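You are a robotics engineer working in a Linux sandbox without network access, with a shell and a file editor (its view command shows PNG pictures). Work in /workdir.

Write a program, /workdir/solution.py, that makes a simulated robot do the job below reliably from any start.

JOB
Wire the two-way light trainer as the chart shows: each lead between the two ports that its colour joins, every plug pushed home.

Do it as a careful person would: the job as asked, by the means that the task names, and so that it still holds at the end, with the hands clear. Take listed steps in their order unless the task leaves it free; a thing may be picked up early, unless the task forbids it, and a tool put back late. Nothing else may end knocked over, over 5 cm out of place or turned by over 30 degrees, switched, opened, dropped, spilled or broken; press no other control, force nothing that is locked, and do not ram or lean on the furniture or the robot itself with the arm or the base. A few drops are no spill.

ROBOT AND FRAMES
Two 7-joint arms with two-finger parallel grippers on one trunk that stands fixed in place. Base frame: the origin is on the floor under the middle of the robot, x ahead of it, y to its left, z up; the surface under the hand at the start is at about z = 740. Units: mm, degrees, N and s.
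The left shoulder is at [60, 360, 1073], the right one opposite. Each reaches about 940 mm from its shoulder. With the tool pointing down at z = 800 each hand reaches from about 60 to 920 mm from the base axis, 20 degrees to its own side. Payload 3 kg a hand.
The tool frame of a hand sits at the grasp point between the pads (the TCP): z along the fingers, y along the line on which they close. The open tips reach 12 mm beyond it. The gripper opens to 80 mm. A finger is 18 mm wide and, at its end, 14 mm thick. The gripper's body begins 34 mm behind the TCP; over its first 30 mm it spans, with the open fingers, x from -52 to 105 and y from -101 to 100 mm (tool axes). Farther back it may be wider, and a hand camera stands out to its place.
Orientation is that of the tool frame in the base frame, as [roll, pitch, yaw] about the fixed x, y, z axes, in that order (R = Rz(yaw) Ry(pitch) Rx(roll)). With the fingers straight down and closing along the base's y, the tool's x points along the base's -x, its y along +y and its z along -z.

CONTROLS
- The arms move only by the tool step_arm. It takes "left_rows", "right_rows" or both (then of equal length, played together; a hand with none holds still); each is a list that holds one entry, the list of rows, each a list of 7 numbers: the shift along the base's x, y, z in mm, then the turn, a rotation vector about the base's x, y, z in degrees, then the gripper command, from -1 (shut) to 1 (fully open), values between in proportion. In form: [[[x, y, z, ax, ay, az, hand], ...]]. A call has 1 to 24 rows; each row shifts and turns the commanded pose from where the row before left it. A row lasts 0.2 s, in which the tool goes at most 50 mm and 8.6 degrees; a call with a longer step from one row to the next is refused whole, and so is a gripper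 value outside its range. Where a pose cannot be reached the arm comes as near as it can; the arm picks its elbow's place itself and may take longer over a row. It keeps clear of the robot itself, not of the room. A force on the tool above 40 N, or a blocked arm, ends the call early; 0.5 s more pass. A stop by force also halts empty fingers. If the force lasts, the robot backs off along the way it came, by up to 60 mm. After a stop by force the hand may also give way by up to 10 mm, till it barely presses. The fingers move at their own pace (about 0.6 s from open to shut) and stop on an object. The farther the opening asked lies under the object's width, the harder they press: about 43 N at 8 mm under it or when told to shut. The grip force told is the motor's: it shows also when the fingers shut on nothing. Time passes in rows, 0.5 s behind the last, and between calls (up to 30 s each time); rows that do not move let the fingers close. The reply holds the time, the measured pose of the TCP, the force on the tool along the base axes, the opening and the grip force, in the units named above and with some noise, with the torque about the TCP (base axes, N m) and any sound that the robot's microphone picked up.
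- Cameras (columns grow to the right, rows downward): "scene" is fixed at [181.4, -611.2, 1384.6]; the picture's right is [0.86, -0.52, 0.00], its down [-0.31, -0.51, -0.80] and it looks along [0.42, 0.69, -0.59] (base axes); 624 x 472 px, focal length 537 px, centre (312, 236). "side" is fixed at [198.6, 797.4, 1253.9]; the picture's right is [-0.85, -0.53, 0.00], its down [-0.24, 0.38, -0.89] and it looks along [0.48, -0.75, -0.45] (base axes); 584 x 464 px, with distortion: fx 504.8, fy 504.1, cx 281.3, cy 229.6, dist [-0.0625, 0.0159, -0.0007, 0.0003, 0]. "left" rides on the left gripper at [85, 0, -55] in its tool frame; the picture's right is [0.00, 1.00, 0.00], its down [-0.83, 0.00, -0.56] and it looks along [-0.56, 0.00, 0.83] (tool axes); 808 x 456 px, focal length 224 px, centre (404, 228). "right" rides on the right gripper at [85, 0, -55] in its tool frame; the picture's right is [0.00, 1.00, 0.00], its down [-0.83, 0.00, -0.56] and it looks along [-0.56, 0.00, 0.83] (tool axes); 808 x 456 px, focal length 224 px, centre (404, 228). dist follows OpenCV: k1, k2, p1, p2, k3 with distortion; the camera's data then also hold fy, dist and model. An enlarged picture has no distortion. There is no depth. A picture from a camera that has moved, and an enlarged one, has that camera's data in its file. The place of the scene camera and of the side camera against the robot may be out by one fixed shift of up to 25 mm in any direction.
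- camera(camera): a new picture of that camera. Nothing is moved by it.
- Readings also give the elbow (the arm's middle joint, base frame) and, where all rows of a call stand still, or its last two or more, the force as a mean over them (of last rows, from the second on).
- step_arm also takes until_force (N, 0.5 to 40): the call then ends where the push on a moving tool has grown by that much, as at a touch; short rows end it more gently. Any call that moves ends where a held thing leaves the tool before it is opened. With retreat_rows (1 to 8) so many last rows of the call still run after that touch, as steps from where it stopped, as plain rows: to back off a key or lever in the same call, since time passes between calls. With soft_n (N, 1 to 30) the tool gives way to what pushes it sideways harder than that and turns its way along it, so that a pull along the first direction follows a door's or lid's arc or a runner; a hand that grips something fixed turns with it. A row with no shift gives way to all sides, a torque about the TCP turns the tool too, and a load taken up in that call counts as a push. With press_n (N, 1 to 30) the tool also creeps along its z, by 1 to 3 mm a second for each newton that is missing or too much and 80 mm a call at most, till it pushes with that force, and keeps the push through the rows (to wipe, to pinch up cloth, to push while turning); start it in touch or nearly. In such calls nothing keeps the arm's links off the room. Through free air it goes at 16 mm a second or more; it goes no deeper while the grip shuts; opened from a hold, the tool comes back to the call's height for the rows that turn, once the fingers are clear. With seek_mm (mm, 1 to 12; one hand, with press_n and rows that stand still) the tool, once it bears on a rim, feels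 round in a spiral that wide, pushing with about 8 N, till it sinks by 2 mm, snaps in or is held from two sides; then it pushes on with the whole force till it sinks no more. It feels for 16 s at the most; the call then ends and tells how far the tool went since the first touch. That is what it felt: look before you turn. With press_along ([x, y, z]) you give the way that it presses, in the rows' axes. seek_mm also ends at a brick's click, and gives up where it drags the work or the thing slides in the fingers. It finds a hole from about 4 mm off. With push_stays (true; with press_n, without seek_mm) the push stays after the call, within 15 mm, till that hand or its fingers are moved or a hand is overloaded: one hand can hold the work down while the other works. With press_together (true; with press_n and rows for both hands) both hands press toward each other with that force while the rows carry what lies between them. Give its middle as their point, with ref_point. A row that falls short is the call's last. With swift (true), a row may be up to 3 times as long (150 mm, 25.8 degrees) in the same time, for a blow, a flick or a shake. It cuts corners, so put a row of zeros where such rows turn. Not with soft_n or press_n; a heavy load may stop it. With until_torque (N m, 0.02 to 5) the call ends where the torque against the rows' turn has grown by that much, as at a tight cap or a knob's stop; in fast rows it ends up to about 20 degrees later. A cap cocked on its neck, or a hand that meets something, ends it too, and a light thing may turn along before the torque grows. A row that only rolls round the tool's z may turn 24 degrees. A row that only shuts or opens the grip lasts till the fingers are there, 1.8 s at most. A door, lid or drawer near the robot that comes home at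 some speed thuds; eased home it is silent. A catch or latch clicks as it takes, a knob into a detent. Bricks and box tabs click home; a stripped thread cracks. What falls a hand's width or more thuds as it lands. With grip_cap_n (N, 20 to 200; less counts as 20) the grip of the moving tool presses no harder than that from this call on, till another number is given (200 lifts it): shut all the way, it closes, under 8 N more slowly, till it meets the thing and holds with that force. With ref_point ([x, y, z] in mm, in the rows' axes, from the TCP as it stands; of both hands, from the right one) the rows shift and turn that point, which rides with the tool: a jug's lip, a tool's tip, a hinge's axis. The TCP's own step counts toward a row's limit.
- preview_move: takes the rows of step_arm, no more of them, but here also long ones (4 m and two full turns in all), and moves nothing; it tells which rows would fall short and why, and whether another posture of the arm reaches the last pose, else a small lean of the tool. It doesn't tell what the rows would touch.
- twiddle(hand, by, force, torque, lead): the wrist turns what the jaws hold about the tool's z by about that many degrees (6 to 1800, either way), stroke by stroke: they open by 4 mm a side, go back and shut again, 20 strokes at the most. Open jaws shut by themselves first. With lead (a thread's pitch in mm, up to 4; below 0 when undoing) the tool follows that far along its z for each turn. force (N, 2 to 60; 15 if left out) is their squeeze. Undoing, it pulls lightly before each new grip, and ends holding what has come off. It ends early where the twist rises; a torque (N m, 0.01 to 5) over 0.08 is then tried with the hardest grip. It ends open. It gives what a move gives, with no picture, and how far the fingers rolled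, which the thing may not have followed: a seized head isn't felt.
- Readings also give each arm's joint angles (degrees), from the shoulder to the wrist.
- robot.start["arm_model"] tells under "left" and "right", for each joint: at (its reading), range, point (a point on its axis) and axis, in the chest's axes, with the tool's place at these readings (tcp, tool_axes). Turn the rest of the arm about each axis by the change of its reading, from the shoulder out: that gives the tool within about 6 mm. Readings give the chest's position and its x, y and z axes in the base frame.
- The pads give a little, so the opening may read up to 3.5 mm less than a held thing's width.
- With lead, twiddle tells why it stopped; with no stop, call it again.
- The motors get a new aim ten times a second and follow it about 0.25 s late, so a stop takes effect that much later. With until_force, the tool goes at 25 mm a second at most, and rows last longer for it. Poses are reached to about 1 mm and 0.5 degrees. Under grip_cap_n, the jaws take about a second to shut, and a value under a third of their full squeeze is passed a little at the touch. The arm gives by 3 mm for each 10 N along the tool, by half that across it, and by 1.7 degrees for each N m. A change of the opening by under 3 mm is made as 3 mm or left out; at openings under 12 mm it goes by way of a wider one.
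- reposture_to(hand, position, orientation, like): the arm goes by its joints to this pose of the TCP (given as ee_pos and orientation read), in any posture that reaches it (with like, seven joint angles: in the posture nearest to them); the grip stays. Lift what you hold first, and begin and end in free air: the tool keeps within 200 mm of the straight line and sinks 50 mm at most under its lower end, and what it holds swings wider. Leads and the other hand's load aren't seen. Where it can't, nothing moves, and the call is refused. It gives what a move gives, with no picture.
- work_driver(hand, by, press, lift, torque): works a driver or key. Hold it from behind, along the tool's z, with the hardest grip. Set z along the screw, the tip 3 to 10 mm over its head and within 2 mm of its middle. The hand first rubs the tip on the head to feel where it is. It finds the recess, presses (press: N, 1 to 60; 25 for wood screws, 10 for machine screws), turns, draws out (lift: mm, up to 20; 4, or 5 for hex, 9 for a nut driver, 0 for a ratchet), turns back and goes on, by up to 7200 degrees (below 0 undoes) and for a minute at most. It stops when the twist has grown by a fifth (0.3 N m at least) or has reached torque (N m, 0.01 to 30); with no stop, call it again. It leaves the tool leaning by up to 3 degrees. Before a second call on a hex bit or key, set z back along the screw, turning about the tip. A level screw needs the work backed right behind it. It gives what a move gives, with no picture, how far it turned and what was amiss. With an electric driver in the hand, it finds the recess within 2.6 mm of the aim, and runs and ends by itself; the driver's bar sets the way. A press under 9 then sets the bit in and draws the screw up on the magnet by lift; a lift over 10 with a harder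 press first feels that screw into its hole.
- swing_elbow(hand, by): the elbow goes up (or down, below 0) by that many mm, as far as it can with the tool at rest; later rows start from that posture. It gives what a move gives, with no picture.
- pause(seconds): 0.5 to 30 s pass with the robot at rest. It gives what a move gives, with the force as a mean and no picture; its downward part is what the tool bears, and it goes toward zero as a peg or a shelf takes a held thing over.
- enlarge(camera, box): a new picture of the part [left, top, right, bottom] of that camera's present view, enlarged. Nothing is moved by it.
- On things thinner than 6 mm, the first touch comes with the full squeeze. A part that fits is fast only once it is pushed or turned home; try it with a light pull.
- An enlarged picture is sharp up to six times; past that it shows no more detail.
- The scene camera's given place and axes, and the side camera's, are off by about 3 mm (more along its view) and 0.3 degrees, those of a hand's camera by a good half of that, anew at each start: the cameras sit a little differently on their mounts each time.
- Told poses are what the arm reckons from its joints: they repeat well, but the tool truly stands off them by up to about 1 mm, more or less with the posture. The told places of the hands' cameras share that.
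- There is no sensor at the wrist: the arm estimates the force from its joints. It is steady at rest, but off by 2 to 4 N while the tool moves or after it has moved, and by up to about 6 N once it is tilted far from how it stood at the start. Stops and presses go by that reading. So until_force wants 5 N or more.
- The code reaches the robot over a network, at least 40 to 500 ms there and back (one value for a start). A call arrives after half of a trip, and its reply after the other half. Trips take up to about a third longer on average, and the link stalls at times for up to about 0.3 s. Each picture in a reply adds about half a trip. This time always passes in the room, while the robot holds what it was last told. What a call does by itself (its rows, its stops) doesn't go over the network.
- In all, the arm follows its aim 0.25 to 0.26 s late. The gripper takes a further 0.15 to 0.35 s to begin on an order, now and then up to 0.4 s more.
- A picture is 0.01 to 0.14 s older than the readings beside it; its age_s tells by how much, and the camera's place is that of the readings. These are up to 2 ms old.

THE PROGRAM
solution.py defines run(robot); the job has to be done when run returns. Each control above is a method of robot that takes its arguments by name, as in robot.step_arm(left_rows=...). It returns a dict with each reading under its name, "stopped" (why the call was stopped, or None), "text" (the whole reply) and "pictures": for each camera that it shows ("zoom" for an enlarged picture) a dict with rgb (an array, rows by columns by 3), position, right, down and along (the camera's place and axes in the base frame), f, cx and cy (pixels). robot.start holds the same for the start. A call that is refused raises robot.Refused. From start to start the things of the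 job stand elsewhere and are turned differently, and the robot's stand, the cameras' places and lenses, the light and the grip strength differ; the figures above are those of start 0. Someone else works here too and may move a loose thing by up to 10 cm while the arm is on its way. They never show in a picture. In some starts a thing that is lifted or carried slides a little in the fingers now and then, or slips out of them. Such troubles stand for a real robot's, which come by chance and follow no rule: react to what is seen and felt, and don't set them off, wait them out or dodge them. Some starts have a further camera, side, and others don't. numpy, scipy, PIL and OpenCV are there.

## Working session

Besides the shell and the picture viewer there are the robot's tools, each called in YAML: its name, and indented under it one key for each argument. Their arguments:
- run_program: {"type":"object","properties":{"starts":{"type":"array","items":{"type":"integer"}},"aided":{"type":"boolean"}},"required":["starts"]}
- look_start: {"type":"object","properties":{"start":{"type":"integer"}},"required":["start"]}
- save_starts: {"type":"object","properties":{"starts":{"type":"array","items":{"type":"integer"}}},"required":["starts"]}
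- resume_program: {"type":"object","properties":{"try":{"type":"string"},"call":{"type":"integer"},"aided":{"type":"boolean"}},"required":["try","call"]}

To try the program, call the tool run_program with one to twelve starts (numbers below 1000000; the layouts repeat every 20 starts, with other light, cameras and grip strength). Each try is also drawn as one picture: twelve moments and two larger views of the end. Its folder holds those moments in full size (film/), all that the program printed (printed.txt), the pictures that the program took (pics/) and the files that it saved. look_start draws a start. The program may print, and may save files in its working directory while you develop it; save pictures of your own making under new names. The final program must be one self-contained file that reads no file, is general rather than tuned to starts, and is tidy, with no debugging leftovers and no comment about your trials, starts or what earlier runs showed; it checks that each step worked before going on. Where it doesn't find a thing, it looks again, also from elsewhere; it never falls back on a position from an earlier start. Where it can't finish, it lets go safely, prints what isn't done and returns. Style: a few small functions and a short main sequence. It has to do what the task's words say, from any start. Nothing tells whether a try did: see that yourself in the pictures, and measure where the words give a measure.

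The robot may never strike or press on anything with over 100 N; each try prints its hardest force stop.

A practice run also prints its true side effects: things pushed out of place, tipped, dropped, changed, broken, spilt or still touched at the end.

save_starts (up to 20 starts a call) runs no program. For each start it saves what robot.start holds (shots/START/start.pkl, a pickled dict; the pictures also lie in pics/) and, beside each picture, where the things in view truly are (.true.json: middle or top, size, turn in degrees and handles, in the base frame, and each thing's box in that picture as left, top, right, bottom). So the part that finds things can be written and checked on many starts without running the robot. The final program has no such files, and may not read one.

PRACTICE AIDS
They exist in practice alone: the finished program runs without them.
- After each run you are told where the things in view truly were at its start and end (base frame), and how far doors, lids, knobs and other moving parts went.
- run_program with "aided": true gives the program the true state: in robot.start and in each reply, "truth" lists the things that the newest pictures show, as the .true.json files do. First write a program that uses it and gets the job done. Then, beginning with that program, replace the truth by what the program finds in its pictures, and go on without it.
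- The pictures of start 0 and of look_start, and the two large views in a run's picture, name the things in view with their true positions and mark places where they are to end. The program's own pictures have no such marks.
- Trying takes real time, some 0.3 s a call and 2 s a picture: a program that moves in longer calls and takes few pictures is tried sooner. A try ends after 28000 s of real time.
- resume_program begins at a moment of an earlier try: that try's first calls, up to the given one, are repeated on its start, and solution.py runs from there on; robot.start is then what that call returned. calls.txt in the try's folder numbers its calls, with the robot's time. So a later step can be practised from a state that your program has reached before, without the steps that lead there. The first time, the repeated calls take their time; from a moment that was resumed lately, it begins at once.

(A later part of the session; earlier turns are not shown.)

```bash
cd /workdir && cat src/b_find.py src/c_plug.py
```

```text
# ---------------------------------------------------------------- the trainer

def find_discs(view, low, high, z):
    """Middles of the dark discs of a port's size on the level z."""
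    grey = view.from_above(low, high, z).mean(axis=2)
    seen = ndimage.minimum_filter(np.isfinite(grey), 23)
    grey = np.nan_to_num(grey)
    radius = np.hypot(*np.mgrid[-12:13, -12:13])
    mask = ((radius > 3.5) & (radius < 11.5)).astype(np.float32)
    pattern = np.clip((radius - PORT_RADIUS) / 2, -0.5, 0.5)
    pattern = ((pattern - np.average(pattern, weights=mask)) * mask).astype(np.float32)
    mean = cv2.filter2D(grey, -1, mask / mask.sum())
    spread = np.maximum(cv2.filter2D(grey ** 2, -1, mask / mask.sum()) - mean ** 2, 0)
    spread += 4 + (0.05 * mean) ** 2
    score = seen * cv2.filter2D(grey, -1, pattern) / np.sqrt(spread * mask.sum() * (pattern ** 2).sum())
    return np.argwhere((score == ndimage.maximum_filter(score, 11)) & (score > 0.6)) + np.asarray(low)


def match_ports(spots, scales=(0.97, 1.03), max_turn=1.0, slack=4.0):
    """The best fit of the port pattern to the spots: score, middle, and scale and turn as one number."""
    model, found = PORTS @ [1, 1j], spots @ [1, 1j]
    a, b = np.nonzero(np.triu(np.abs(model[:, None] - model) > 100))
    i, j = np.nonzero(~np.eye(len(found), dtype=bool))
    ratio = (found[j] - found[i])[:, None] / (model[b] - model[a])
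    pair, ports = np.nonzero((np.abs(ratio) > scales[0]) & (np.abs(ratio) < scales[1])
                             & (np.abs(np.angle(ratio)) < max_turn))
    if not len(pair):
        return 0, None, None
    ratio = ratio[pair, ports]
    middle = found[i[pair]] - ratio * model[a[ports]]
    laid = middle[:, None] + ratio[:, None] * model
    miss = cKDTree(spots).query(np.stack([laid.real, laid.imag], axis=-1))[0] / np.abs(ratio)[:, None]
    score = (1 - np.minimum(miss / slack, 1) ** 2).sum(axis=1)
    best = score.argmax()
    return score[best], middle[best], ratio[best]


def measure_port(view, place, least=22):
    """The pixel of the middle of the port within 3 mm of `place`; None unless `least` of 36 points of its rim show."""
    angles = np.linspace(0, 2 * np.pi, 36, endpoint=False)
    spokes = np.c_[np.cos(angles), np.sin(angles), 0 * angles]
    radii = np.arange(3.5, 11.6, 0.2)
    place = np.array(place, float)
    for _ in range(2):
        grey = view.sample(place + spokes[:, None] * radii[:, None]).mean(axis=2)
        rise = ndimage.gaussian_filter1d(np.log(np.nan_to_num(grey, nan=0) + 10), 2, axis=1, order=1)
        peak = rise[:, 1:-1].argmax(axis=1) + 1
        before, top, after = (rise[np.arange(len(peak)), peak + k] for k in (-1, 0, 1))
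        edge = radii[peak] + 0.1 * np.clip((before - after) / (before - 2 * top + after - 1e-9), -1, 1)
        clear = (top > 0.025) & np.isfinite(grey).all(axis=1)
        if clear.sum() < 20:
            return None
        fit = least_squares(lambda q: (spokes[:, :2] @ q[:2] + q[2] - edge)[clear], [0, 0, PORT_RADIUS],
                            loss='cauchy', f_scale=0.2)
        place[:2] += fit.x[:2]
    if (np.abs(fit.fun) < 0.35).sum() < least or abs(fit.x[2] - PORT_RADIUS) > 0.6:
        return None
    return view.project(place)


def sight_ports(view, pose):
    """Which ports the view shows, and at which pixels."""
    pixels = {i: measure_port(view, place) for i, place in enumerate(placed(PORTS, pose))}
    seen = [i for i, pixel in pixels.items() if pixel is not None]
    return seen, np.array([pixels[i] for i in seen]).reshape(-1, 2)


def search_trainer(view, z):
    """The trainer's rough pose, from anywhere in the view; None if it is not there."""
    low, high = view.origin[:2] - 450, view.origin[:2] + 450
    score, middle, ratio = match_ports(find_discs(view, low, high, z))
    return np.array([middle.real, middle.imag, z, np.angle(ratio)]) if score > 7.5 else None


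def calibrate(sightings, pose):
    """One camera's mounting error and the trainer's pose, from views taken from several sides."""
    def misses(q):
        out = [q[:3] / 6, q[3:6] / 0.6, [(q[8] - pose[2]) / 15]]
        for view, seen, pixels in sightings:
            places = placed(PORTS, q[6:])[seen]
            out.append((View(view.picture, q[:6], False).on_level(pixels, q[8]) - places)[:, :2].ravel())
        return np.concatenate(out)

    fit = least_squares(misses, np.r_[np.zeros(6), pose], loss='soft_l1')
    return fit.x[:6], fit.x[6:], np.std(fit.fun[7:])


def face_print(view, pose, margin=0):
    """The lines and letters on the trainer's face as a map in its frame, if it stood at that pose."""
    grid = np.mgrid[[slice(low - margin, high + margin + 1) for low, high in FACE]].transpose(1, 2, 0)
    grey = np.log(view.sample(placed(grid, pose)).mean(axis=2) + 15)
    return np.clip(np.nan_to_num(cv2.GaussianBlur(grey, (0, 0), 2.5) - cv2.GaussianBlur(grey, (0, 0), 0.8)), -0.1, 0.1)


def follow_trainer(view, face, pose, reach):
    """The trainer's pose within `reach` mm of that one, by the print on its face; None if it is not seen there."""
    def match(turn, margin):
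        turned = pose + [0, 0, 0, turn]
        scores = cv2.matchTemplate(face_print(view, turned, margin), face, cv2.TM_CCORR_NORMED)
        scores = cv2.resize(scores, None, fx=5, fy=5, interpolation=cv2.INTER_CUBIC) if margin < 5 else scores
        spot = (np.array(np.unravel_index(scores.argmax(), scores.shape)) + 0.5) / len(scores) - 0.5
        return scores.max(), np.r_[placed(spot * (2 * margin + 1), turned), turned[3]]

    for margin, turns in ((reach, lattice((reach / 250, 0.015))), (4, lattice((0.012, 0.002)))):
        score, pose = max((match(turn, margin) for turn in turns[:, 0]), key=lambda found: found[0])
    dlog('follow', pose, score)
    return pose if score > 0.14 else None


def panel_white(view, pose):
    """The colour that the trainer's face has in this camera."""
    return np.nanmedian(view.sample(placed(lattice((90, 6), (150, 6)), pose)), axis=0)


# ---------------------------------------------------------------- the racks and the chart

def find_rack(view, near):
    """The pose of the wooden rack that lies near that point; None if there is none."""
    warmth = np.log(cv2.GaussianBlur(view.rgb, (0, 0), 1) + 8) @ np.float32([1, 0, -1])
    along = np.linspace(-0.9, 0.9, 10)
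    rim = np.array([p for end in (-1, 1) for t in along for p in ((t, end), (end, t))])
    outward = np.trunc(rim)
    best = np.array([near[0], near[1], 0.0])
    for gap, ranges in ((7, ((130, 6), (100, 6), (0.4, 0.04))), (3, ((6, 1), (6, 1), (0.04, 0.008))),
                        (1.5, ((1.5, 0.25), (1.5, 0.25), (0.008, 0.002)))):
        trials = best + lattice(*ranges)
        steps = 0
        for side in (-1, 1):
            points = (rim * RACK_SIZE / 2 + side * gap * outward) @ [1, 1j]
            points = (trials[:, :2] @ [1, 1j])[:, None] + np.exp(1j * trials[:, 2:]) * points
            steps = steps - side * view.sample(at_height(np.dstack([points.real, points.imag]), near[2]), warmth)
        score = np.clip(np.nan_to_num(steps), -0.2, 0.6).mean(axis=1)
        best = trials[score.argmax()]
    dlog('rack', best, score.max())
    return np.array([best[0], best[1], near[2], best[2]]) if score.max() > 0.17 else None


def plug_colour(view, foot):
    """The colour of the plug that stands with its foot there."""
    points = foot + lattice((2, 2), (2, 2), (10, 2)) + 18 * UP
    return np.median(view.sample(points), axis=0)


def chart_dots(pose):
    """The chart's dots in the base frame, for the place of their middle and the sheet's three angles."""
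    flat = CHART_SCALE * np.c_[0 * PORTS[:, 0], PORTS[:, 1], PORTS[:, 0]]
    return pose[:3] + Rot.from_euler('ZYX', pose[3:], degrees=True).apply(flat)


def find_chart(view, guess):
    """The chart's pose and the tints of its dots.  The tints are None unless every dot is seen."""
    pitch = view.f / np.linalg.norm(guess - view.origin) * CHART_SCALE  # pixels for a mm of the trainer
    radius = 6.5 * pitch
    ink = cv2.GaussianBlur(np.log(view.rgb.min(axis=2) + 10), (0, 0), 1)
    ink = cv2.morphologyEx(ink, cv2.MORPH_CLOSE,
                           cv2.getStructuringElement(cv2.MORPH_ELLIPSE, (2 * int(0.6 * radius) + 1,) * 2))
    blob = cv2.GaussianBlur(ink, (0, 0), 1.2 * radius) - cv2.GaussianBlur(ink, (0, 0), 0.6 * radius)
    spots = np.argwhere((blob == ndimage.maximum_filter(blob, int(2 * radius))) & (blob > 0.1)) + 0.5
    score, middle, ratio = match_ports(spots, (0.7 * pitch, 1.4 * pitch), max_turn=0.3, slack=14)
    if score < 11:
        return None, None
    laid, spots = middle + ratio * (PORTS @ [1, 1j]), spots[:, ::-1]
    pixels, pose = np.c_[laid.imag, laid.real], np.r_[guess, 0, 30, 0]
    for _ in range(2):
        found = spots[cKDTree(spots).query(pixels)[1]]
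        pose = least_squares(lambda q: (view.project(chart_dots(q)) - found).ravel(), pose, loss='soft_l1').x
        pixels = view.project(chart_dots(pose))
    dlog('chart', score, pose, np.abs(pixels - found).max())
    if np.abs(pixels - found).max() > 0.4 * radius:
        return pose, None
    colours = np.median(view.read(pixels[:, None] + lattice((0.4, 0.2), (0.4, 0.2)) * radius), axis=1)
    paper = np.percentile(view.read(pixels[:, None] + lattice((3, 0.5), (3, 0.5)) * radius), 75, axis=1)
    return pose, tint(colours, paper)


def pair_up(tints):
    """Pairs the chart's dots by colour; None if that is in doubt."""
    apart = np.linalg.norm(tints[:, None] - tints, axis=-1) + 99 * np.eye(len(tints))
    mate = apart.argmin(axis=1)
    if (mate[mate] != np.arange(len(mate))).any():
        return None
    return [(dot, int(other)) for dot, other in enumerate(mate) if dot < other]


# ---------------------------------------------------------------- a plug's pose from its outline

PIN = 18.0          # the pin's length; a plug's foot is where the pin leaves its barrel
PLUG_HEIGHT = 40.0  # from its foot to where the cable leaves it
GRIP_HEIGHT = 29.0  # the grasp point above the foot
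PIVOT = np.array([0.0, 0.0, 6.0])  # about where a plug swings between the pads, in the hand's frame


def contour(start, end, count):
    """Points of a plug's outline and their neighbours, as (height above foot, radius, angle)."""
    steps = (np.arange(count)[:, None] + 0.5) / count
    points = np.stack([np.add(start, np.subtract(end, start) * (steps + k * 0.01)) for k in (0, 1)])
    return np.concatenate([points, points * [1, 1, -1]], axis=1)


FOOT_LINE = np.concatenate([contour((0, 6, 0), (0, 6, 86), 9), contour((0, 6, 86), (4, 6, 86), 3),
                            contour((6, 5.5, 86), (13, 5.5, 86), 5)], axis=1)
SIDE_LINE = contour((13, 5.5, 86), (28, 5.5, 86), 8)
PORT_LINE = contour((0, PORT_RADIUS, 0), (0, PORT_RADIUS, 110), 11)
TIP_LINE = np.concatenate([contour((-18, 0.6, 0), (-18, 0.6, 32), 1), contour((-18, 0.6, 32), (-16, 2, 32), 2),
                           contour((-16, 2, 32), (-16, 2, 88), 3), contour((-16, 2, 88), (-14, 2, 88), 2)], axis=1)
PIN_LINE = contour((-15, 2, 88), (-11, 2, 88), 4)
PAST_LINE = contour((-23, 2, 88), (-19.5, 2, 88), 4)
STILL = (0, 1)


def edge_map(view, blur):
    """Per pixel, the tensor of the colour contrast across any direction."""
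    grey = view.rgb.mean(axis=2)
    smooth = cv2.GaussianBlur(2.2 * view.rgb - 1.2 * grey[..., None], (0, 0), blur)
    level = cv2.GaussianBlur(grey, (0, 0), 6 * blur)[..., None] + 25
    down, right = (g * blur / level for g in np.gradient(smooth, axis=(0, 1)))
    return np.dstack([(right * right).mean(axis=2), (right * down).mean(axis=2), (down * down).mean(axis=2)])


def still_edges(views, blur):
    """The edges that all the views have in common."""
    maps = np.array([edge_map(view, blur) for view in views])
    weakest = (maps[..., 0] + maps[..., 2]).argmin(axis=0)
    return np.take_along_axis(maps, weakest[None, ..., None], axis=0)[0]


def trace(view, line, foot, axis):
    """Pixels and normals of an outline for plugs with the given feet and axes."""
    foot, axis = np.broadcast_arrays(foot, axis)
    across = unit(np.cross(axis, view.origin - foot))
    frame = np.stack([axis, np.cross(across, axis), across], axis=-2)
    height, radius, angle = line.reshape(-1, 3).T
    local = np.c_[height, radius * np.cos(np.radians(angle)), radius * np.sin(np.radians(angle))]
    pixels, beside = np.split(view.project(foot[..., None, :] + local @ frame), 2, axis=-2)
    return pixels, unit(beside - pixels)[..., ::-1] * [1, -1]


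def edge_strength(view, edges, line, foot, axis, half=0.08):
    """For each point of an outline, how well it lies on an edge: 0 to 1, and a half at the contrast `half`."""
    pixels, normals = trace(view, line, foot, axis)
    xx, xy, yy = np.moveaxis(np.nan_to_num(view.read(pixels, edges)), -1, 0)
    nx, ny = np.moveaxis(normals, -1, 0)
    contrast = np.sqrt(np.maximum(xx * nx * nx + 2 * xy * nx * ny + yy * ny * ny, 0))
    return contrast / (contrast + half)


def edge_score(view, edges, line, foot, axis):
    return edge_strength(view, edges, line, foot, axis).mean(axis=-1)


def find_standing_plug(view, foot):
    """The foot of the plug that stands near that place, and how clearly it shows."""
    edges = edge_map(view, 1.8)
    q = np.zeros(4)
    for ranges in (((7, 0.4), (7, 0.4), STILL, STILL), ((0.8, 0.2), (0.8, 0.2), (0.09, 0.015), (0.09, 0.015))):
        trials = q + lattice(*ranges)
        feet, axes = foot + at_height(trials[:, :2], 0), unit(at_height(trials[:, 2:], 1))
        score = edge_score(view, edges, FOOT_LINE, feet, axes) + 0.3 * edge_score(view, edges, SIDE_LINE, feet, axes)
        best = score.argmax()
        q = trials[best]
    return feet[best], score[best] / 1.3


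def seat_gap(view, port):
    """How far the foot of the plug in that port stands above it; None if the view does not show that."""
    edges = edge_map(view, 1.0)
    places = port + at_height(lattice((1.6, 0.2), (1.6, 0.2)), 0)
    gaps = np.arange(-0.4, 9, 0.2)
    rim = edge_score(view, edges, PORT_LINE, places, UP)
    foot = edge_score(view, edges, FOOT_LINE, places + gaps[:, None, None] * UP, UP)
    gap, place = np.unravel_index((foot + rim).argmax(), foot.shape)
    dlog('gap', gaps[gap], foot[gap, place], rim[place], places[place] - port)
    return gaps[gap] if min(foot[gap, place], rim[place]) > 0.45 else None


def swung(swing):
    """In a hand's frame: the axis of a plug whose tip is swung towards the camera, and its side that faces it."""
    cos, sin = np.cos(np.radians(swing)), np.sin(np.radians(swing))
    return np.stack([-sin, 0 * sin, -cos], axis=-1), np.stack([cos, 0 * sin, -sin], axis=-1)


class HeldPlugFit:
    """Fits a plug's pose between the fingers, in the hand's frame, given where it was last known to be.

    The views are of the same part of the hand's picture, so the plug stands still in them.
    A pose is the nearest point of the foot's rim, which the picture pins best (across the view,
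    along it and along the closing line), the swing and a small lean towards one finger.
    """

    def __init__(self, views, foot, swing):
        self.view = views[-1]
        self.coarse, self.fine = still_edges(views, 2.2), still_edges(views, 1.2)
        self.each = [edge_map(view, 1.2) for view in views]
        axis, front = swung(swing)
        self.arm = (PIVOT - foot) @ axis
        self.pivot, self.rim = foot + self.arm * axis, foot + 6 * front
        sight = unit(self.rim - self.view.origin)
        self.shifts = np.array([unit(np.cross([0, 1, 0], sight)), sight, [0, 1, 0]])
        self.best = np.array([0, 0, 0, swing, 0.0])
        self.quality = self.fit_barrel()
        self.fit_pin()
        self.fit_distance()
        self.foot, axis = self.pose(self.best)
        self.tip, self.swing = self.foot - PIN * axis, self.best[3]

    def pose(self, q):
        axis, front = swung(q[..., 3])
        return self.rim + q[..., :3] @ self.shifts - 6 * front, unit(axis + np.radians(q[..., 4:]) * [0, 1, 0])

    def oddness(self, foot, axis):
        """How unlikely a pose is: a plug swings between the pads easily, but seldom slides."""
        slide = ((self.pivot - foot) * axis).sum(axis=-1) - self.arm
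        aside = np.cross(self.pivot - foot, axis)[..., 1]
        return np.log1p(slide ** 2) + 1.5 * np.log1p((aside / 2.5) ** 2)

    def improve(self, score, *ranges):
        return self.choose(score, self.best + lattice(*ranges))

    def choose(self, score, trials):
        scores = score(*self.pose(trials))
        self.best = trials[scores.argmax()]
        return scores.max()

    def outline(self, edges, doubt=0.0):
        return lambda foot, axis: edge_score(self.view, edges, FOOT_LINE, foot, axis) - doubt * self.oddness(foot, axis)

    def fit_barrel(self):
        trials = lattice((16, 0.4), (21, 3), (1.6, 0.4), (16, 8), STILL)
        reach = self.rim + trials[:, :3] @ self.shifts - self.pivot
        length = np.maximum(np.hypot(reach[:, 0], reach[:, 2]), 6)
        trials[:, 3] += np.degrees(np.arctan2(reach[:, 0], reach[:, 2]) - np.arcsin(6 / length))
        self.choose(self.outline(self.coarse, 0.008), trials[(abs(length - self.arm) < 14) & (abs(trials[:, 3] - 10) < 56)])
        self.improve(self.outline(self.coarse, 0.008), (0.6, 0.2), (4, 1), (0.4, 0.2), (9, 3), (2, 2))
        return self.improve(self.outline(self.fine), (0.2, 0.05), (2, 0.5), (0.2, 0.05), (2, 2), STILL)

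    def fit_pin(self):
        def score(foot, axis):
            tip, side, past = (np.array([edge_strength(self.view, edges, line, foot, axis, 0.03) for edges in self.each])
                               for line in (TIP_LINE, PIN_LINE, PAST_LINE))
            common = np.sqrt(tip.mean(axis=0) * tip.min(axis=0)).mean(axis=-1)
            ends = side.mean(axis=0).mean(axis=-1) - past.min(axis=0).mean(axis=-1)
            return common + 0.4 * ends + 0.5 * self.outline(self.coarse, 0.04)(foot, axis)

        self.improve(score, STILL, STILL, STILL, (20, 0.5), (3, 0.75))
        self.improve(self.outline(self.fine), (0.3, 0.05), (1, 0.5), (0.3, 0.05), STILL, STILL)
        self.improve(score, STILL, STILL, STILL, (2, 0.25), (1, 0.25))

    def fit_distance(self):
        """The barrel's width tells its distance only roughly, so the likelier pose along the line of sight is taken."""
        steps = np.arange(-8, 8.01, 0.1)
        trials = self.best + steps[:, None] * np.r_[unit(self.shifts @ (self.pose(self.best)[0] - self.view.origin)), 0, 0]
        self.choose(lambda foot, axis: -self.oddness(foot, axis) - (steps / 3.5) ** 2, trials)
```

```bash
cd /workdir && cat src/d_plan.py src/e_survey.py; cat dev/rec.py; cat dev/snap.py; cat dev/build.sh
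```

```text
# ---------------------------------------------------------------- planning a lead's walk

LEANS = np.array([4.0, 11.0, 18.0, 24.0, -4.0, -11.0])
LEAN_COSTS = np.array([0.0, 0.3, 1.0, 3.0, 0.3, 0.9])
NOSE = np.array([115.0, 0.0, -62.0])  # the camera's outer end, over which an arch can hook
HULL = np.array([(-52, y, -34) for y in (-50, 50)] + [(x, y, -34) for x in (-35, 35) for y in (-101, 101)]
                + [(108, y, z) for y in (-28, 28) for z in (-34, -75)], float)
RUN_UPS = np.array([40.0, 60.0, 80.0])  # from how far behind the hand comes to a plug, pushing its arch ahead
RUN_UP_RISKS = np.array([5.0, 2.0, 0.8])
MAX_SPAN = 202.0  # the farthest that a lead's plugs may stand apart
NO_WAY = 200.0    # the cost of a lead that cannot be brought to its ports
BLANK = tint(np.ones(3), np.ones(3))
SUPPLY = {port for port, name in enumerate(PORT_NAMES) if name.startswith('SUPPLY')}

Move = namedtuple('Move', 'hand source target anchor pick_yaw place_yaw lean swing twist run_up')


class Lead:
    """The two ports that a lead is to join, and the holes that its plugs are in."""

    def __init__(self, ports, holes, colour):
        self.ports, self.holes, self.colour = frozenset(ports), frozenset(holes), colour
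        self.name = ' - '.join(PORT_NAMES[port] for port in ports)
        self.twist = 0.0

    def shows(self, hand, view, foot):
        """Whether the hand's view has the lead's colour where a plug would stand."""
        colour = tint(plug_colour(view, foot), hand.white)
        return np.linalg.norm(colour - self.colour) < min(0.85, np.linalg.norm(colour - BLANK))


class Bench:
    """What is known of the work.  Its holes are the trainer's ports, then those of the racks."""

    def __init__(self, hands, trainer, face, racks, chart, leads):
        self.hands, self.trainer, self.face = hands, trainer, face
        self.racks, self.chart, self.leads = racks, chart, leads
        self.failures = []  # hand, hole and yaw of each stance that did not work

    @property
    def holes(self):
        return np.concatenate([placed(PORTS, self.trainer)] + [placed(RACK_HOLES, rack) for rack in self.racks])

    def track(self, view, reach=15):
        """Takes the trainer's pose from the view; False if it is not seen within `reach` mm of where it was."""
        pose = follow_trainer(view, self.face, self.trainer, reach)
        if pose is not None:
            self.trainer = pose
        return pose is not None


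def strain(value, easy, limit):
    """A cost that is 0 up to `easy`, 1 at `limit`, and steep beyond it."""
    part = np.maximum((value - easy) / (limit - easy), 0)
    return part ** 2 + 100 * np.maximum(part - 1, 0)


def ramp(value, none, full):
    return np.clip((value - none) / (full - none), 0, 1)


def arch(ends):
    """Points along a lead that stands between two holes."""
    part = np.linspace(0.08, 0.92, 9)[:, None]
    rise = 0.88 * np.sqrt(max(112 ** 2 - ((ends[1] - ends[0]) ** 2).sum() / 4, 0))
    return ends[0] + part * (ends[1] - ends[0]) + (47 + 2 * rise * np.sqrt(part * (1 - part))) * UP


def route(start, goal, anchor, swing, count):
    """Places of a plug's foot on its way round the other plug, as high as the lead allows."""
    first, last = (np.linalg.norm((end - anchor)[:2]) for end in (start, goal))
    middle = np.interp(abs(swing), [40, 110], [min(first, last), 62])
    time = np.linspace(0, 1, count)
    turned = np.interp(time, [0.1, 0.9], [0, 1])
    radius = np.interp(time, [0, 0.35, 0.65, 1], [first, middle, middle, last])
    points = anchor + radius[:, None] * heading(bearing(start - anchor) + swing * turned)
    slack = np.sqrt(np.maximum(170 ** 2 - radius ** 2, 0))
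    least = np.interp(time, [0, 0.2, 1], [start[2], goal[2], goal[2]]) + PIN + 14
    points[:, 2] = np.maximum(anchor[2] + np.minimum(slack, 95), least)
    return points, turned


class Planner:
    """Weighs the ways to move one lead among the others, which stand where they are or as `layout` has them."""

    def __init__(self, bench, lead, layout=None):
        self.bench, self.hands, self.holes = bench, bench.hands, bench.holes
        layout = dict(zip(bench.leads, layout or [other.holes for other in bench.leads]))
        self.start = layout.pop(lead)
        others = [sorted(holes) for holes in layout.values()]
        self.free = set(range(len(PORTS))).difference(*others)
        self.plugs = self.holes[sum(others, [])]
        self.arches = np.array([arch(self.holes[pair]) for pair in others if len(pair) == 2])
        self.chart_axes = Rot.from_euler('ZYX', bench.chart[3:], degrees=True).as_matrix()
        self.stances, self.lanes = {}, {}

    def gaps_to_arches(self, points):
        """How far each point of each arch lies from the points: sideways, and above them."""
        offset = self.arches - points[..., None, None, :]
        return np.hypot(offset[..., 0], offset[..., 1]), offset[..., 2]

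    def pose_cost(self, hand, points, yaws, leans):
        """What the arm's reach, the chart's nearness and arches at the camera cost."""
        axes = tool_axes(yaws, leans)
        hull = (points[..., None, :] + HULL @ axes - self.bench.chart[:3]) @ self.chart_axes
        chart_gap = np.maximum(-hull[..., 0], np.abs(hull[..., 1]) - CHART_HALF_WIDTH).min(axis=-1)
        gap, above = self.gaps_to_arches(points + NOSE @ axes)
        hooking = (ramp(gap, 65, 25) * ramp(above, -10, 20)).max(axis=-1).sum(axis=-1)
        return strain(hand.stretch(points, axes[..., 2, :]), 672, MAX_STRETCH) + strain(chart_gap, 25, 5) + 4 * hooking

    def stance(self, hand, hole):
        """The hand's possible yaws at a hole, and their costs for each lean."""
        if (hand, hole) not in self.stances:
            foot = self.holes[hole]
            yaws = hand.yaw_for(foot, WRIST_ANGLES)
            back, grasp = -heading(yaws), foot + GRIP_HEIGHT * UP
            cost = np.max([self.pose_cost(hand, grasp + part * RUN_UPS[0] * (back + 0.75 * UP), yaws, LEANS[:, None])
                           for part in (0, 0.5, 1)], axis=0)
            behind, aside = back @ (self.plugs - foot).T, np.abs(heading(yaws + 90) @ (self.plugs - foot).T)
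            finger_gap = np.hypot(np.maximum(np.abs(behind) - 10, 0), np.maximum(aside - 26, 0)) - 6
            under = (behind > -58) & (behind < 114) & (aside < np.where(behind > 41, 34, 107))
            head_room = 18 + foot[2] - self.plugs[:, 2] + behind * np.tan(np.radians(LEANS))[:, None, None]
            cost += (1.5 * strain(finger_gap, 12, 2) + strain(np.where(under, head_room, 99), 10, -2)).sum(axis=-1)
            sight_gap = self.gaps_to_arches(grasp + np.array([25, 45, 65])[:, None, None] * back)[0].min(axis=(0, -1))
            cost += 3 * ramp(self.gaps_to_arches(foot)[0].min(axis=-1), 30, 15).sum()
            cost += 1.5 * ramp(sight_gap, 35, 5).sum(axis=-1) + 0.3 * strain(np.abs(WRIST_ANGLES + 45), 125, 151)
            for failed_hand, failed_hole, yaw in self.bench.failures:
                cost += 4 * ramp(np.abs(yaws - yaw), 50, 0) * ((failed_hand, failed_hole) == (hand, hole))
            self.stances[hand, hole] = yaws, cost
        return self.stances[hand, hole]

    def stance_towards(self, hand, hole, anchor):
        """The same where the lead runs to `anchor`, and the lead's direction as each yaw counts it."""
        yaws, cost = self.stance(hand, hole)
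        askew = wrap(bearing(self.holes[anchor] - self.holes[hole]) - yaws)
        return yaws, cost + 2.5 * strain(np.abs(askew), 15, 98), yaws + askew

    def run_ups(self, hand, hole, anchor):
        """For each lean and yaw, the cost and length of the best run-up.  A tall arch wants a long one."""
        yaws, line = self.stance(hand, hole)[0], (self.holes[anchor] - self.holes[hole])[:2]
        if (hand, hole) not in self.lanes:
            starts = self.holes[hole] + (GRIP_HEIGHT + 30) * UP - RUN_UPS[:, None, None] * heading(yaws)
            crossing = ramp(self.gaps_to_arches(starts)[0].min(axis=-1), 35, 5).sum(axis=-1)
            costs = self.pose_cost(hand, starts[:, None], yaws, LEANS[:, None]) + crossing[:, None]
            self.lanes[hand, hole] = np.maximum.accumulate(costs) - costs[0]
        unruly = 1 if anchor < len(PORTS) else ramp(np.abs(wrap(bearing(line) - yaws)), 20, 50)
        costs = self.lanes[hand, hole] + RUN_UPS[:, None, None] / 400
        costs = costs + RUN_UP_RISKS[:, None, None] * unruly * ramp(np.linalg.norm(line), 185, 135)
        return costs.min(axis=0), RUN_UPS[costs.argmin(axis=0)]

    def best_stance(self, hole, anchor):
        """The best hand, yaw and lean for working on the plug in a hole."""
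        options = []
        for hand in self.hands:
            yaws, cost, _ = self.stance_towards(hand, hole, anchor)
            lean, yaw = np.unravel_index((cost + LEAN_COSTS[:, None]).argmin(), cost.shape)
            options.append((cost[lean, yaw] + LEAN_COSTS[lean], hand, yaws[yaw], LEANS[lean]))
        return min(options, key=lambda option: option[0])[1:]

    def route_cost(self, points):
        """What it costs to carry a plug along these points past the other leads."""
        tips = points - PIN * UP
        gap, above = self.gaps_to_arches(tips)
        crossing = ramp(gap.min(axis=-1), 35, 5) * (0.7 + 3 * ramp(above[..., 0], 10, 30))
        offset = self.plugs - tips[:, None]
        grazing = ramp(offset[..., 2], -62, -50) * strain(np.hypot(offset[..., 0], offset[..., 1]), 28, 14)
        return crossing.max(axis=0).sum() + grazing.max()

    def move(self, hand, source, target, anchor, twist):
        """The cheapest way for this hand to take a plug from one hole to another: cost, move."""
        pick_yaws, pick_cost, pick_arch = self.stance_towards(hand, source, anchor)
        place_yaws, place_cost, place_arch = self.stance_towards(hand, target, anchor)
        swings, turns = np.round(place_arch - pick_arch[:, None], 3), place_yaws - pick_yaws[:, None]
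        twists = (twist + 2 * swings - turns) * (anchor < len(PORTS))  # a plug spins freely in a rack
        lane_cost, run_ups = self.run_ups(hand, source, anchor)
        ends = ((pick_cost + lane_cost)[:, :, None] + place_cost[:, None, :] + LEAN_COSTS[:, None, None]
                + 4 * strain(np.abs(twists), 60, 330) + np.abs(swings) / 400)
        best = (np.inf, None)
        for swing in np.unique(swings[ends.min(axis=0) < 40]):
            costs = np.where(swings == swing, ends, np.inf)
            lean, pick, place = np.unravel_index(np.argsort(costs, axis=None)[:10], costs.shape)
            points, turned = route(*self.holes[[source, target, anchor]], swing, 25)
            yaws = pick_yaws[pick, None] + turns[pick, place, None] * turned[2:-2:2]
            way = self.pose_cost(hand, points[2:-2:2] + GRIP_HEIGHT * UP, yaws, LEANS[lean, None]).max(axis=1)
            costs = costs[lean, pick, place] + way + self.route_cost(points)
            k = costs.argmin()
            if costs[k] < best[0]:
                best = costs[k], Move(hand, source, target, anchor, pick_yaws[pick[k]], place_yaws[place[k]],
                                      LEANS[lean[k]], swing, twists[pick[k], place[k]], run_ups[lean[k], pick[k]])
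        return best

    def walk(self, goal, twist):
        """The cheapest way to bring the lead to those ports, through free ports if need be: cost, moves."""
        done, ticket = set(), itertools.count()
        queue = [(0.0, next(ticket), 0.0, self.start, twist, [])]
        while queue and goal <= self.free:
            _, _, spent, state, twist, moves = heapq.heappop(queue)
            if state == goal:
                return spent, moves
            if state in done:
                continue
            done.add(state)
            for (source, anchor), target in itertools.product(itertools.permutations(state), self.free - state):
                span = np.linalg.norm((self.holes[target] - self.holes[anchor])[:2])
                after = frozenset((anchor, target))
                if not 60 < span < MAX_SPAN or after <= SUPPLY or after in done:
                    continue
                cost, move = min((self.move(hand, source, target, anchor, twist) for hand in self.hands),
                                 key=lambda option: option[0])
                if cost < 40:
                    cost += spent + 4 + 5 * strain(span, 155, MAX_SPAN)
                    heapq.heappush(queue, (cost + 4 * len(goal - after), next(ticket), cost, after,
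                                           move.twist, moves + [move]))
        return NO_WAY, []


def bridged(lead, other):
    """The ports of a lead that lie under the other one's arch."""
    line = arch(at_height(PORTS[sorted(other.ports)], 0))[:, :2]
    return [port for port in lead.ports if np.linalg.norm(line - PORTS[port], axis=1).min() < 15]


def reorderings(order):
    for task, place in itertools.product(order, range(len(order))):
        rest = [other for other in order if other is not task]
        yield rest[:place] + [task] + rest[place:]


def interleavings(order):
    """Where two leads bridge each other's ports: orders in which one waits, half done, till the other is in."""
    yield order
    for (first, second), spare in itertools.product(itertools.permutations(order, 2), range(len(PORTS))):
        ports = bridged(first[0], second[0]) if bridged(second[0], first[0]) else []
        for port in ports:
            if 60 < np.linalg.norm(PORTS[spare] - PORTS[port]) < 175 and not {port, spare} <= SUPPLY:
                rest = [task for task in order if task not in (first, second)]
                place = min(order.index(first), order.index(second))
                yield rest[:place] + [(first[0], frozenset((port, spare))), second, first] + rest[place:]


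def best_order(bench):
    """The tasks, each a lead and two ports for it, in the order in which the leads are least in each other's way."""
    @functools.lru_cache(None)
    def walk(lead, goal, layout, twist):
        return Planner(bench, lead, layout).walk(goal, twist)

    def total(order):
        layout, twists, spent = {lead: lead.holes for lead in bench.leads}, {}, 0
        for lead, goal in order:
            cost, moves = walk(lead, goal, tuple(layout.values()), twists.get(lead, 0.0))
            layout[lead], twists[lead], spent = goal, moves[-1].twist if moves else 0.0, spent + cost
        return spent

    order = sorted(((lead, lead.ports) for lead in bench.leads), key=lambda task: -total([task]))
    while True:
        better = min(reorderings(order), key=total)
        if total(better) > total(order) - 0.3:
            dlog('order', total(order), total(min(interleavings(order), key=total)))
            return min(interleavings(order), key=total)
        order = better


# ---------------------------------------------------------------- the survey

def park(hand):
    spot = np.array([430.0, hand.side * 430.0, 1060.0])
    if np.linalg.norm(hand.pos - spot) > 20:
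        hand.travel(spot, 0.0)


def call_up(bench, hand):
    """Gets the other hand out of this one's way."""
    for other in bench.hands:
        if other is not hand:
            park(other)


def glimpse_trainer(robot, hands):
    """The trainer's rough pose, from where the hands are or from higher up."""
    def views():
        for hand in hands:
            yield View(robot.start['pictures'][hand.name])
        for x, hand in itertools.product((480.0, 620.0), hands):
            hand.travel(np.array([x, hand.side * 120.0, 1080.0]), 0.0, 10.0)
            yield hand.look()
            park(hand)

    for view in views():
        pose = search_trainer(view, TABLE_Z + PANEL_HEIGHT)
        if pose is not None:
            return pose
    raise Trouble('the trainer was not found')


def measure_trainer(hand, pose):
    """Looks at the trainer from several sides, which gives how the camera sits, its pose and the print on its face."""
    target = pose[:3] + [-20, 45 * hand.side, 0]
    sightings = []
    for turn, lean in ((0, -18), (50, 15), (110, -5), (165, 18)):
        dtag('cal')
        view = hand.look_from(target, -hand.side * turn, lean, 250, 330)
        rough = search_trainer(view, pose[2])
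        if rough is not None:
            sightings.append((view, *sight_ports(view, rough)))
            hand.white = panel_white(view, rough)
    sightings = [sighting for sighting in sightings if len(sighting[1]) >= 6]
    if len(sightings) < 3:
        raise Trouble('the trainer was not seen clearly')
    hand.mount, pose, error = calibrate(sightings, pose)
    dlog('cal', hand.name, hand.mount, pose, error, [len(s[1]) for s in sightings])
    if error > 0.8:
        raise Trouble('the views of the trainer do not agree')
    return pose, [face_print(View(view.picture, hand.mount), pose) for view, _, _ in sightings]


def survey_rack(hand, trainer):
    """The pose of the rack on this hand's side, and the tint of each of its leads."""
    near = trainer[:3] + [40, 300 * hand.side, RACK_HEIGHT - PANEL_HEIGHT]
    for distance in (320, 420, 320, 360):
        dtag('rack')
        view = hand.look_from(near, -hand.side * 90, 20, distance, 300)
        rack = find_rack(view, near)
        if rack is not None and (np.abs(rack[:2] - near[:2]) < (90, 45)).all():
            colours = [plug_colour(view, foot) for foot in placed(RACK_HOLES, rack)]
            if np.isfinite(colours).all():
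                return rack, tint(np.reshape(colours, (-1, 2, 3)).mean(axis=1), hand.white)
        near = near if rack is None else rack[:3]
    raise Trouble('the %s rack was not found' % hand.name)


def read_chart(hand, trainer):
    """The chart's pose, the pairs of ports that it joins, and each pair's tint."""
    pose = None
    for aside, yaw, lean in ((0, 0, -27), (-110, 0, -20), (110, -20, -24), (0, 20, -24), (0, 0, -33)):
        dtag('chart')
        guess = trainer[:3] + [310, aside, 50] if pose is None else pose[:3]
        pose, tints = find_chart(hand.look_from(guess, yaw, lean, 400, 480 if pose is None else 360), guess)
        pairs = None if tints is None else pair_up(tints)
        if pairs:
            return pose, pairs, np.array([tints[list(pair)].mean(axis=0) for pair in pairs])
    raise Trouble('the chart could not be read')


def survey(robot, hands):
    trainer = glimpse_trainer(robot, hands)
    prints, racks, tints = [], [], []
    park(hands[1])
    for hand in hands:
        pose, seen = measure_trainer(hand, trainer)
        trainer, prints = (pose if hand is hands[0] else (trainer + pose) / 2), prints + seen
        if hand is hands[0]:
            chart, pairs, inks = read_chart(hand, trainer)
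        rack, rack_tints = survey_rack(hand, trainer)
        racks.append(rack)
        tints.extend(rack_tints)
        park(hand)
    apart = np.linalg.norm(inks[:, None] - np.array(tints), axis=-1)
    leads = [Lead(pairs[pair], (len(PORTS) + 2 * row, len(PORTS) + 2 * row + 1), tints[row])
             for pair, row in zip(*linear_sum_assignment(apart ** 2))]
    dlog('leads', np.array([(min(lead.holes) - 16) // 2 for lead in leads]), pairs, apart[linear_sum_assignment(apart ** 2)])
    return Bench(hands, trainer, np.median(prints, axis=0), racks, chart, leads)


def look_again(bench):
    """Finds the trainer and the racks anew."""
    for side, hand in enumerate(bench.hands):
        call_up(bench, hand)
        dtag('again')
        bench.track(hand.look_from(bench.trainer[:3], 0, 5, 330, 420), 120)
        bench.racks[side] = survey_rack(hand, bench.trainer)[0]


# ---- development recorder
import pickle as _pickle, time as _time
class _Rec:
    def __init__(self, robot):
        self._r = robot; self.Refused = robot.Refused; self.start = robot.start; self.calls = []; self.tag = ''
        self.calls.append(('start', {}, self._slim(robot.start), ''))
    def _slim(self, r):
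        r = dict(r); r['pictures'] = {c: {k: v for k, v in p.items() if k != 'rgb'} for c, p in r.get('pictures', {}).items()}
        return r
    def __getattr__(self, name):
        f = getattr(self._r, name)
        def call(**k):
            r = f(**k); self.calls.append((name, k, self._slim(r), self.tag))
            if name == 'step_arm':
                odd = [l for l in r['text'].splitlines() if l.split(':')[0] not in r and 'snap' not in l]
                if odd or (r['stopped'] and 'until_force' not in k): dlog('!!', self.tag, r['stopped'], odd)
            return r
        return call
_LOG = []
_REC = [None]
def dlog(*a):
    s = ' '.join(np.array2string(x, precision=2, suppress_small=True, max_line_width=999) if isinstance(x, np.ndarray) else (f'{x:.2f}' if isinstance(x, (float, np.floating)) else str(x)) for x in a)
    r = _REC[0]
    clock = next((c[2]['clock'] for c in reversed(r.calls) if 'clock' in c[2]), 0) if r else 0
    _LOG.append(f'[{len(r.calls) - 1 if r else 0} {clock}] ' + s)
def dtag(t):
    if _REC[0]: _REC[0].tag = t
_run = run
def run(robot):
    r = _REC[0] = _Rec(robot); _LOG.clear()
    try:
        _run(r)
    except Exception:
        import traceback; dlog(traceback.format_exc()); print(traceback.format_exc().splitlines()[-1])
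    finally:
        _pickle.dump(r.calls, open('calls.pkl', 'wb')); open('log.txt', 'w').write('\n'.join(_LOG) + '\n')
# snap.py run idx -> tmp/snap.py with restore(robot) giving the bench as it was at that call
import sys,base64,zlib; sys.path.insert(0,'/workdir/dev')
from miss import *
import risk
def snapshot(run,idx):
    P=pics(run); M=mounts(run); L=open(f'/workdir/runs/{run}/log.txt').read(); C=calls(run)
    cal=[p for p in P if p[2]=='cal']; V=lambda p:View(p[3],M[p[1]][0])
    white={p[1]:panel_white(V(p),M[p[1]][1]) for p in cal}
    def fine(v,T):
        e=edge_map(v,1.0); return max((T+[0,0,0,d] for d in np.arange(-.006,.0061,.001)),key=lambda q:edge_score(v,e,PORT_LINE,placed(PORTS,q),UP).sum())
    poses={n:fine(V([p for p in cal if p[1]==n][0]),M[n][1]) for n in M}
    face=np.median([face_print(V(p),poses[p[1]]) for p in cal],axis=0)
    T=(poses['left']+poses['right'])/2
    for m in re.finditer(r'\[(\d+) [\d.]+\] follow \[(.*?)\] (\S+)',L):
        if int(m[1])<=idx and float(m[3])>.14: T[:2]=np.array(m[2].split(),float)[:2]
    racks=[np.array(m.split(),float) for m in re.findall(r'\] rack \[(.*?)\]',L)][:2]; racks=[np.r_[r[:2],762,r[2]] for r in racks]; cols=[]
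    for p,r in zip([p for p in P if p[2]=='rack'],racks):
        cols+=list(tint(np.reshape([plug_colour(V(p),f) for f in placed(RACK_HOLES,r)],(-1,2,3)).mean(1),white[p[1]]))
    chart=np.array(re.findall(r'\] chart \S+ \[(.*?)\]',L)[-1].split(),float)
    W=[(10,11),(2,4),(6,13),(0,9),(1,3),(12,15),(5,8),(7,14)]; holes=[{16+2*i,17+2*i} for i in range(8)]; tw=[0.]*8
    ms=[m for m in risk.moves([run]) if m['i']<idx]; done=[int(x) for x in re.findall(r'\[(\d+) [\d.]+\] push',L)]
    for m,n in zip(ms,ms[1:]+[{'i':idx}]):
        k=[i for i,h in enumerate(holes) if m['h'][2] in h][0]
        if m['grip'] and m['grip'][0]>8:
            holes[k]={m['h'][2]}|({m['h'][1]} if any(m['i']<d<=n['i'] for d in done) else set()); tw[k]=m['v'][4]
    return dict(mount={n:M[n][0] for n in M},white=white,camera={n:hand_of(run,n).camera for n in M},face=face.astype(np.float32),T=T,racks=racks,chart=chart,W=W,holes=holes,cols=cols,tw=tw)
RESTORE='''
def restore(robot, S=None):
    import pickle, base64, zlib
    S = S or pickle.loads(zlib.decompress(base64.b64decode(SNAP)))
    robot.start = dict(robot.start); robot.start.setdefault('arm_model', S.get('arm_model'))
    if 'left' not in robot.start['pictures'] or 'rgb' not in robot.start['pictures']['left'] or 'right' not in robot.start['pictures']:
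        robot.start['pictures'] = {n: robot.camera(camera=n)['pictures'][n] for n in ('left', 'right')}
    hands = [Hand(robot, n) for n in ('left', 'right')]
    for h in hands:
        h.mount, h.white, h.camera = S['mount'][h.name], S['white'][h.name], S['camera'][h.name]
        h.eye = h.own(View(robot.start['pictures'][h.name])); h.opening = 0.0 if h.width < 14 else h.width
    leads = [Lead(p, h, c) for p, h, c in zip(S['W'], S['holes'], S['cols'])]
    for l, t in zip(leads, S['tw']): l.twist = t
    return Bench(hands, S['T'], S['face'], S['racks'], S['chart'], leads)
'''
if __name__=='__main__':
    S=snapshot(sys.argv[1],int(sys.argv[2])); print(S['T'],S['holes'])
    open('/workdir/tmp/snap.py','w').write('\nSNAP = %r\n'%base64.b64encode(zlib.compress(pickle.dumps(S)))+RESTORE)
#!/bin/sh
cd /workdir; cat src/*.py "$@" dev/rec.py > solution.py; python3 -m py_compile solution.py && echo built
```

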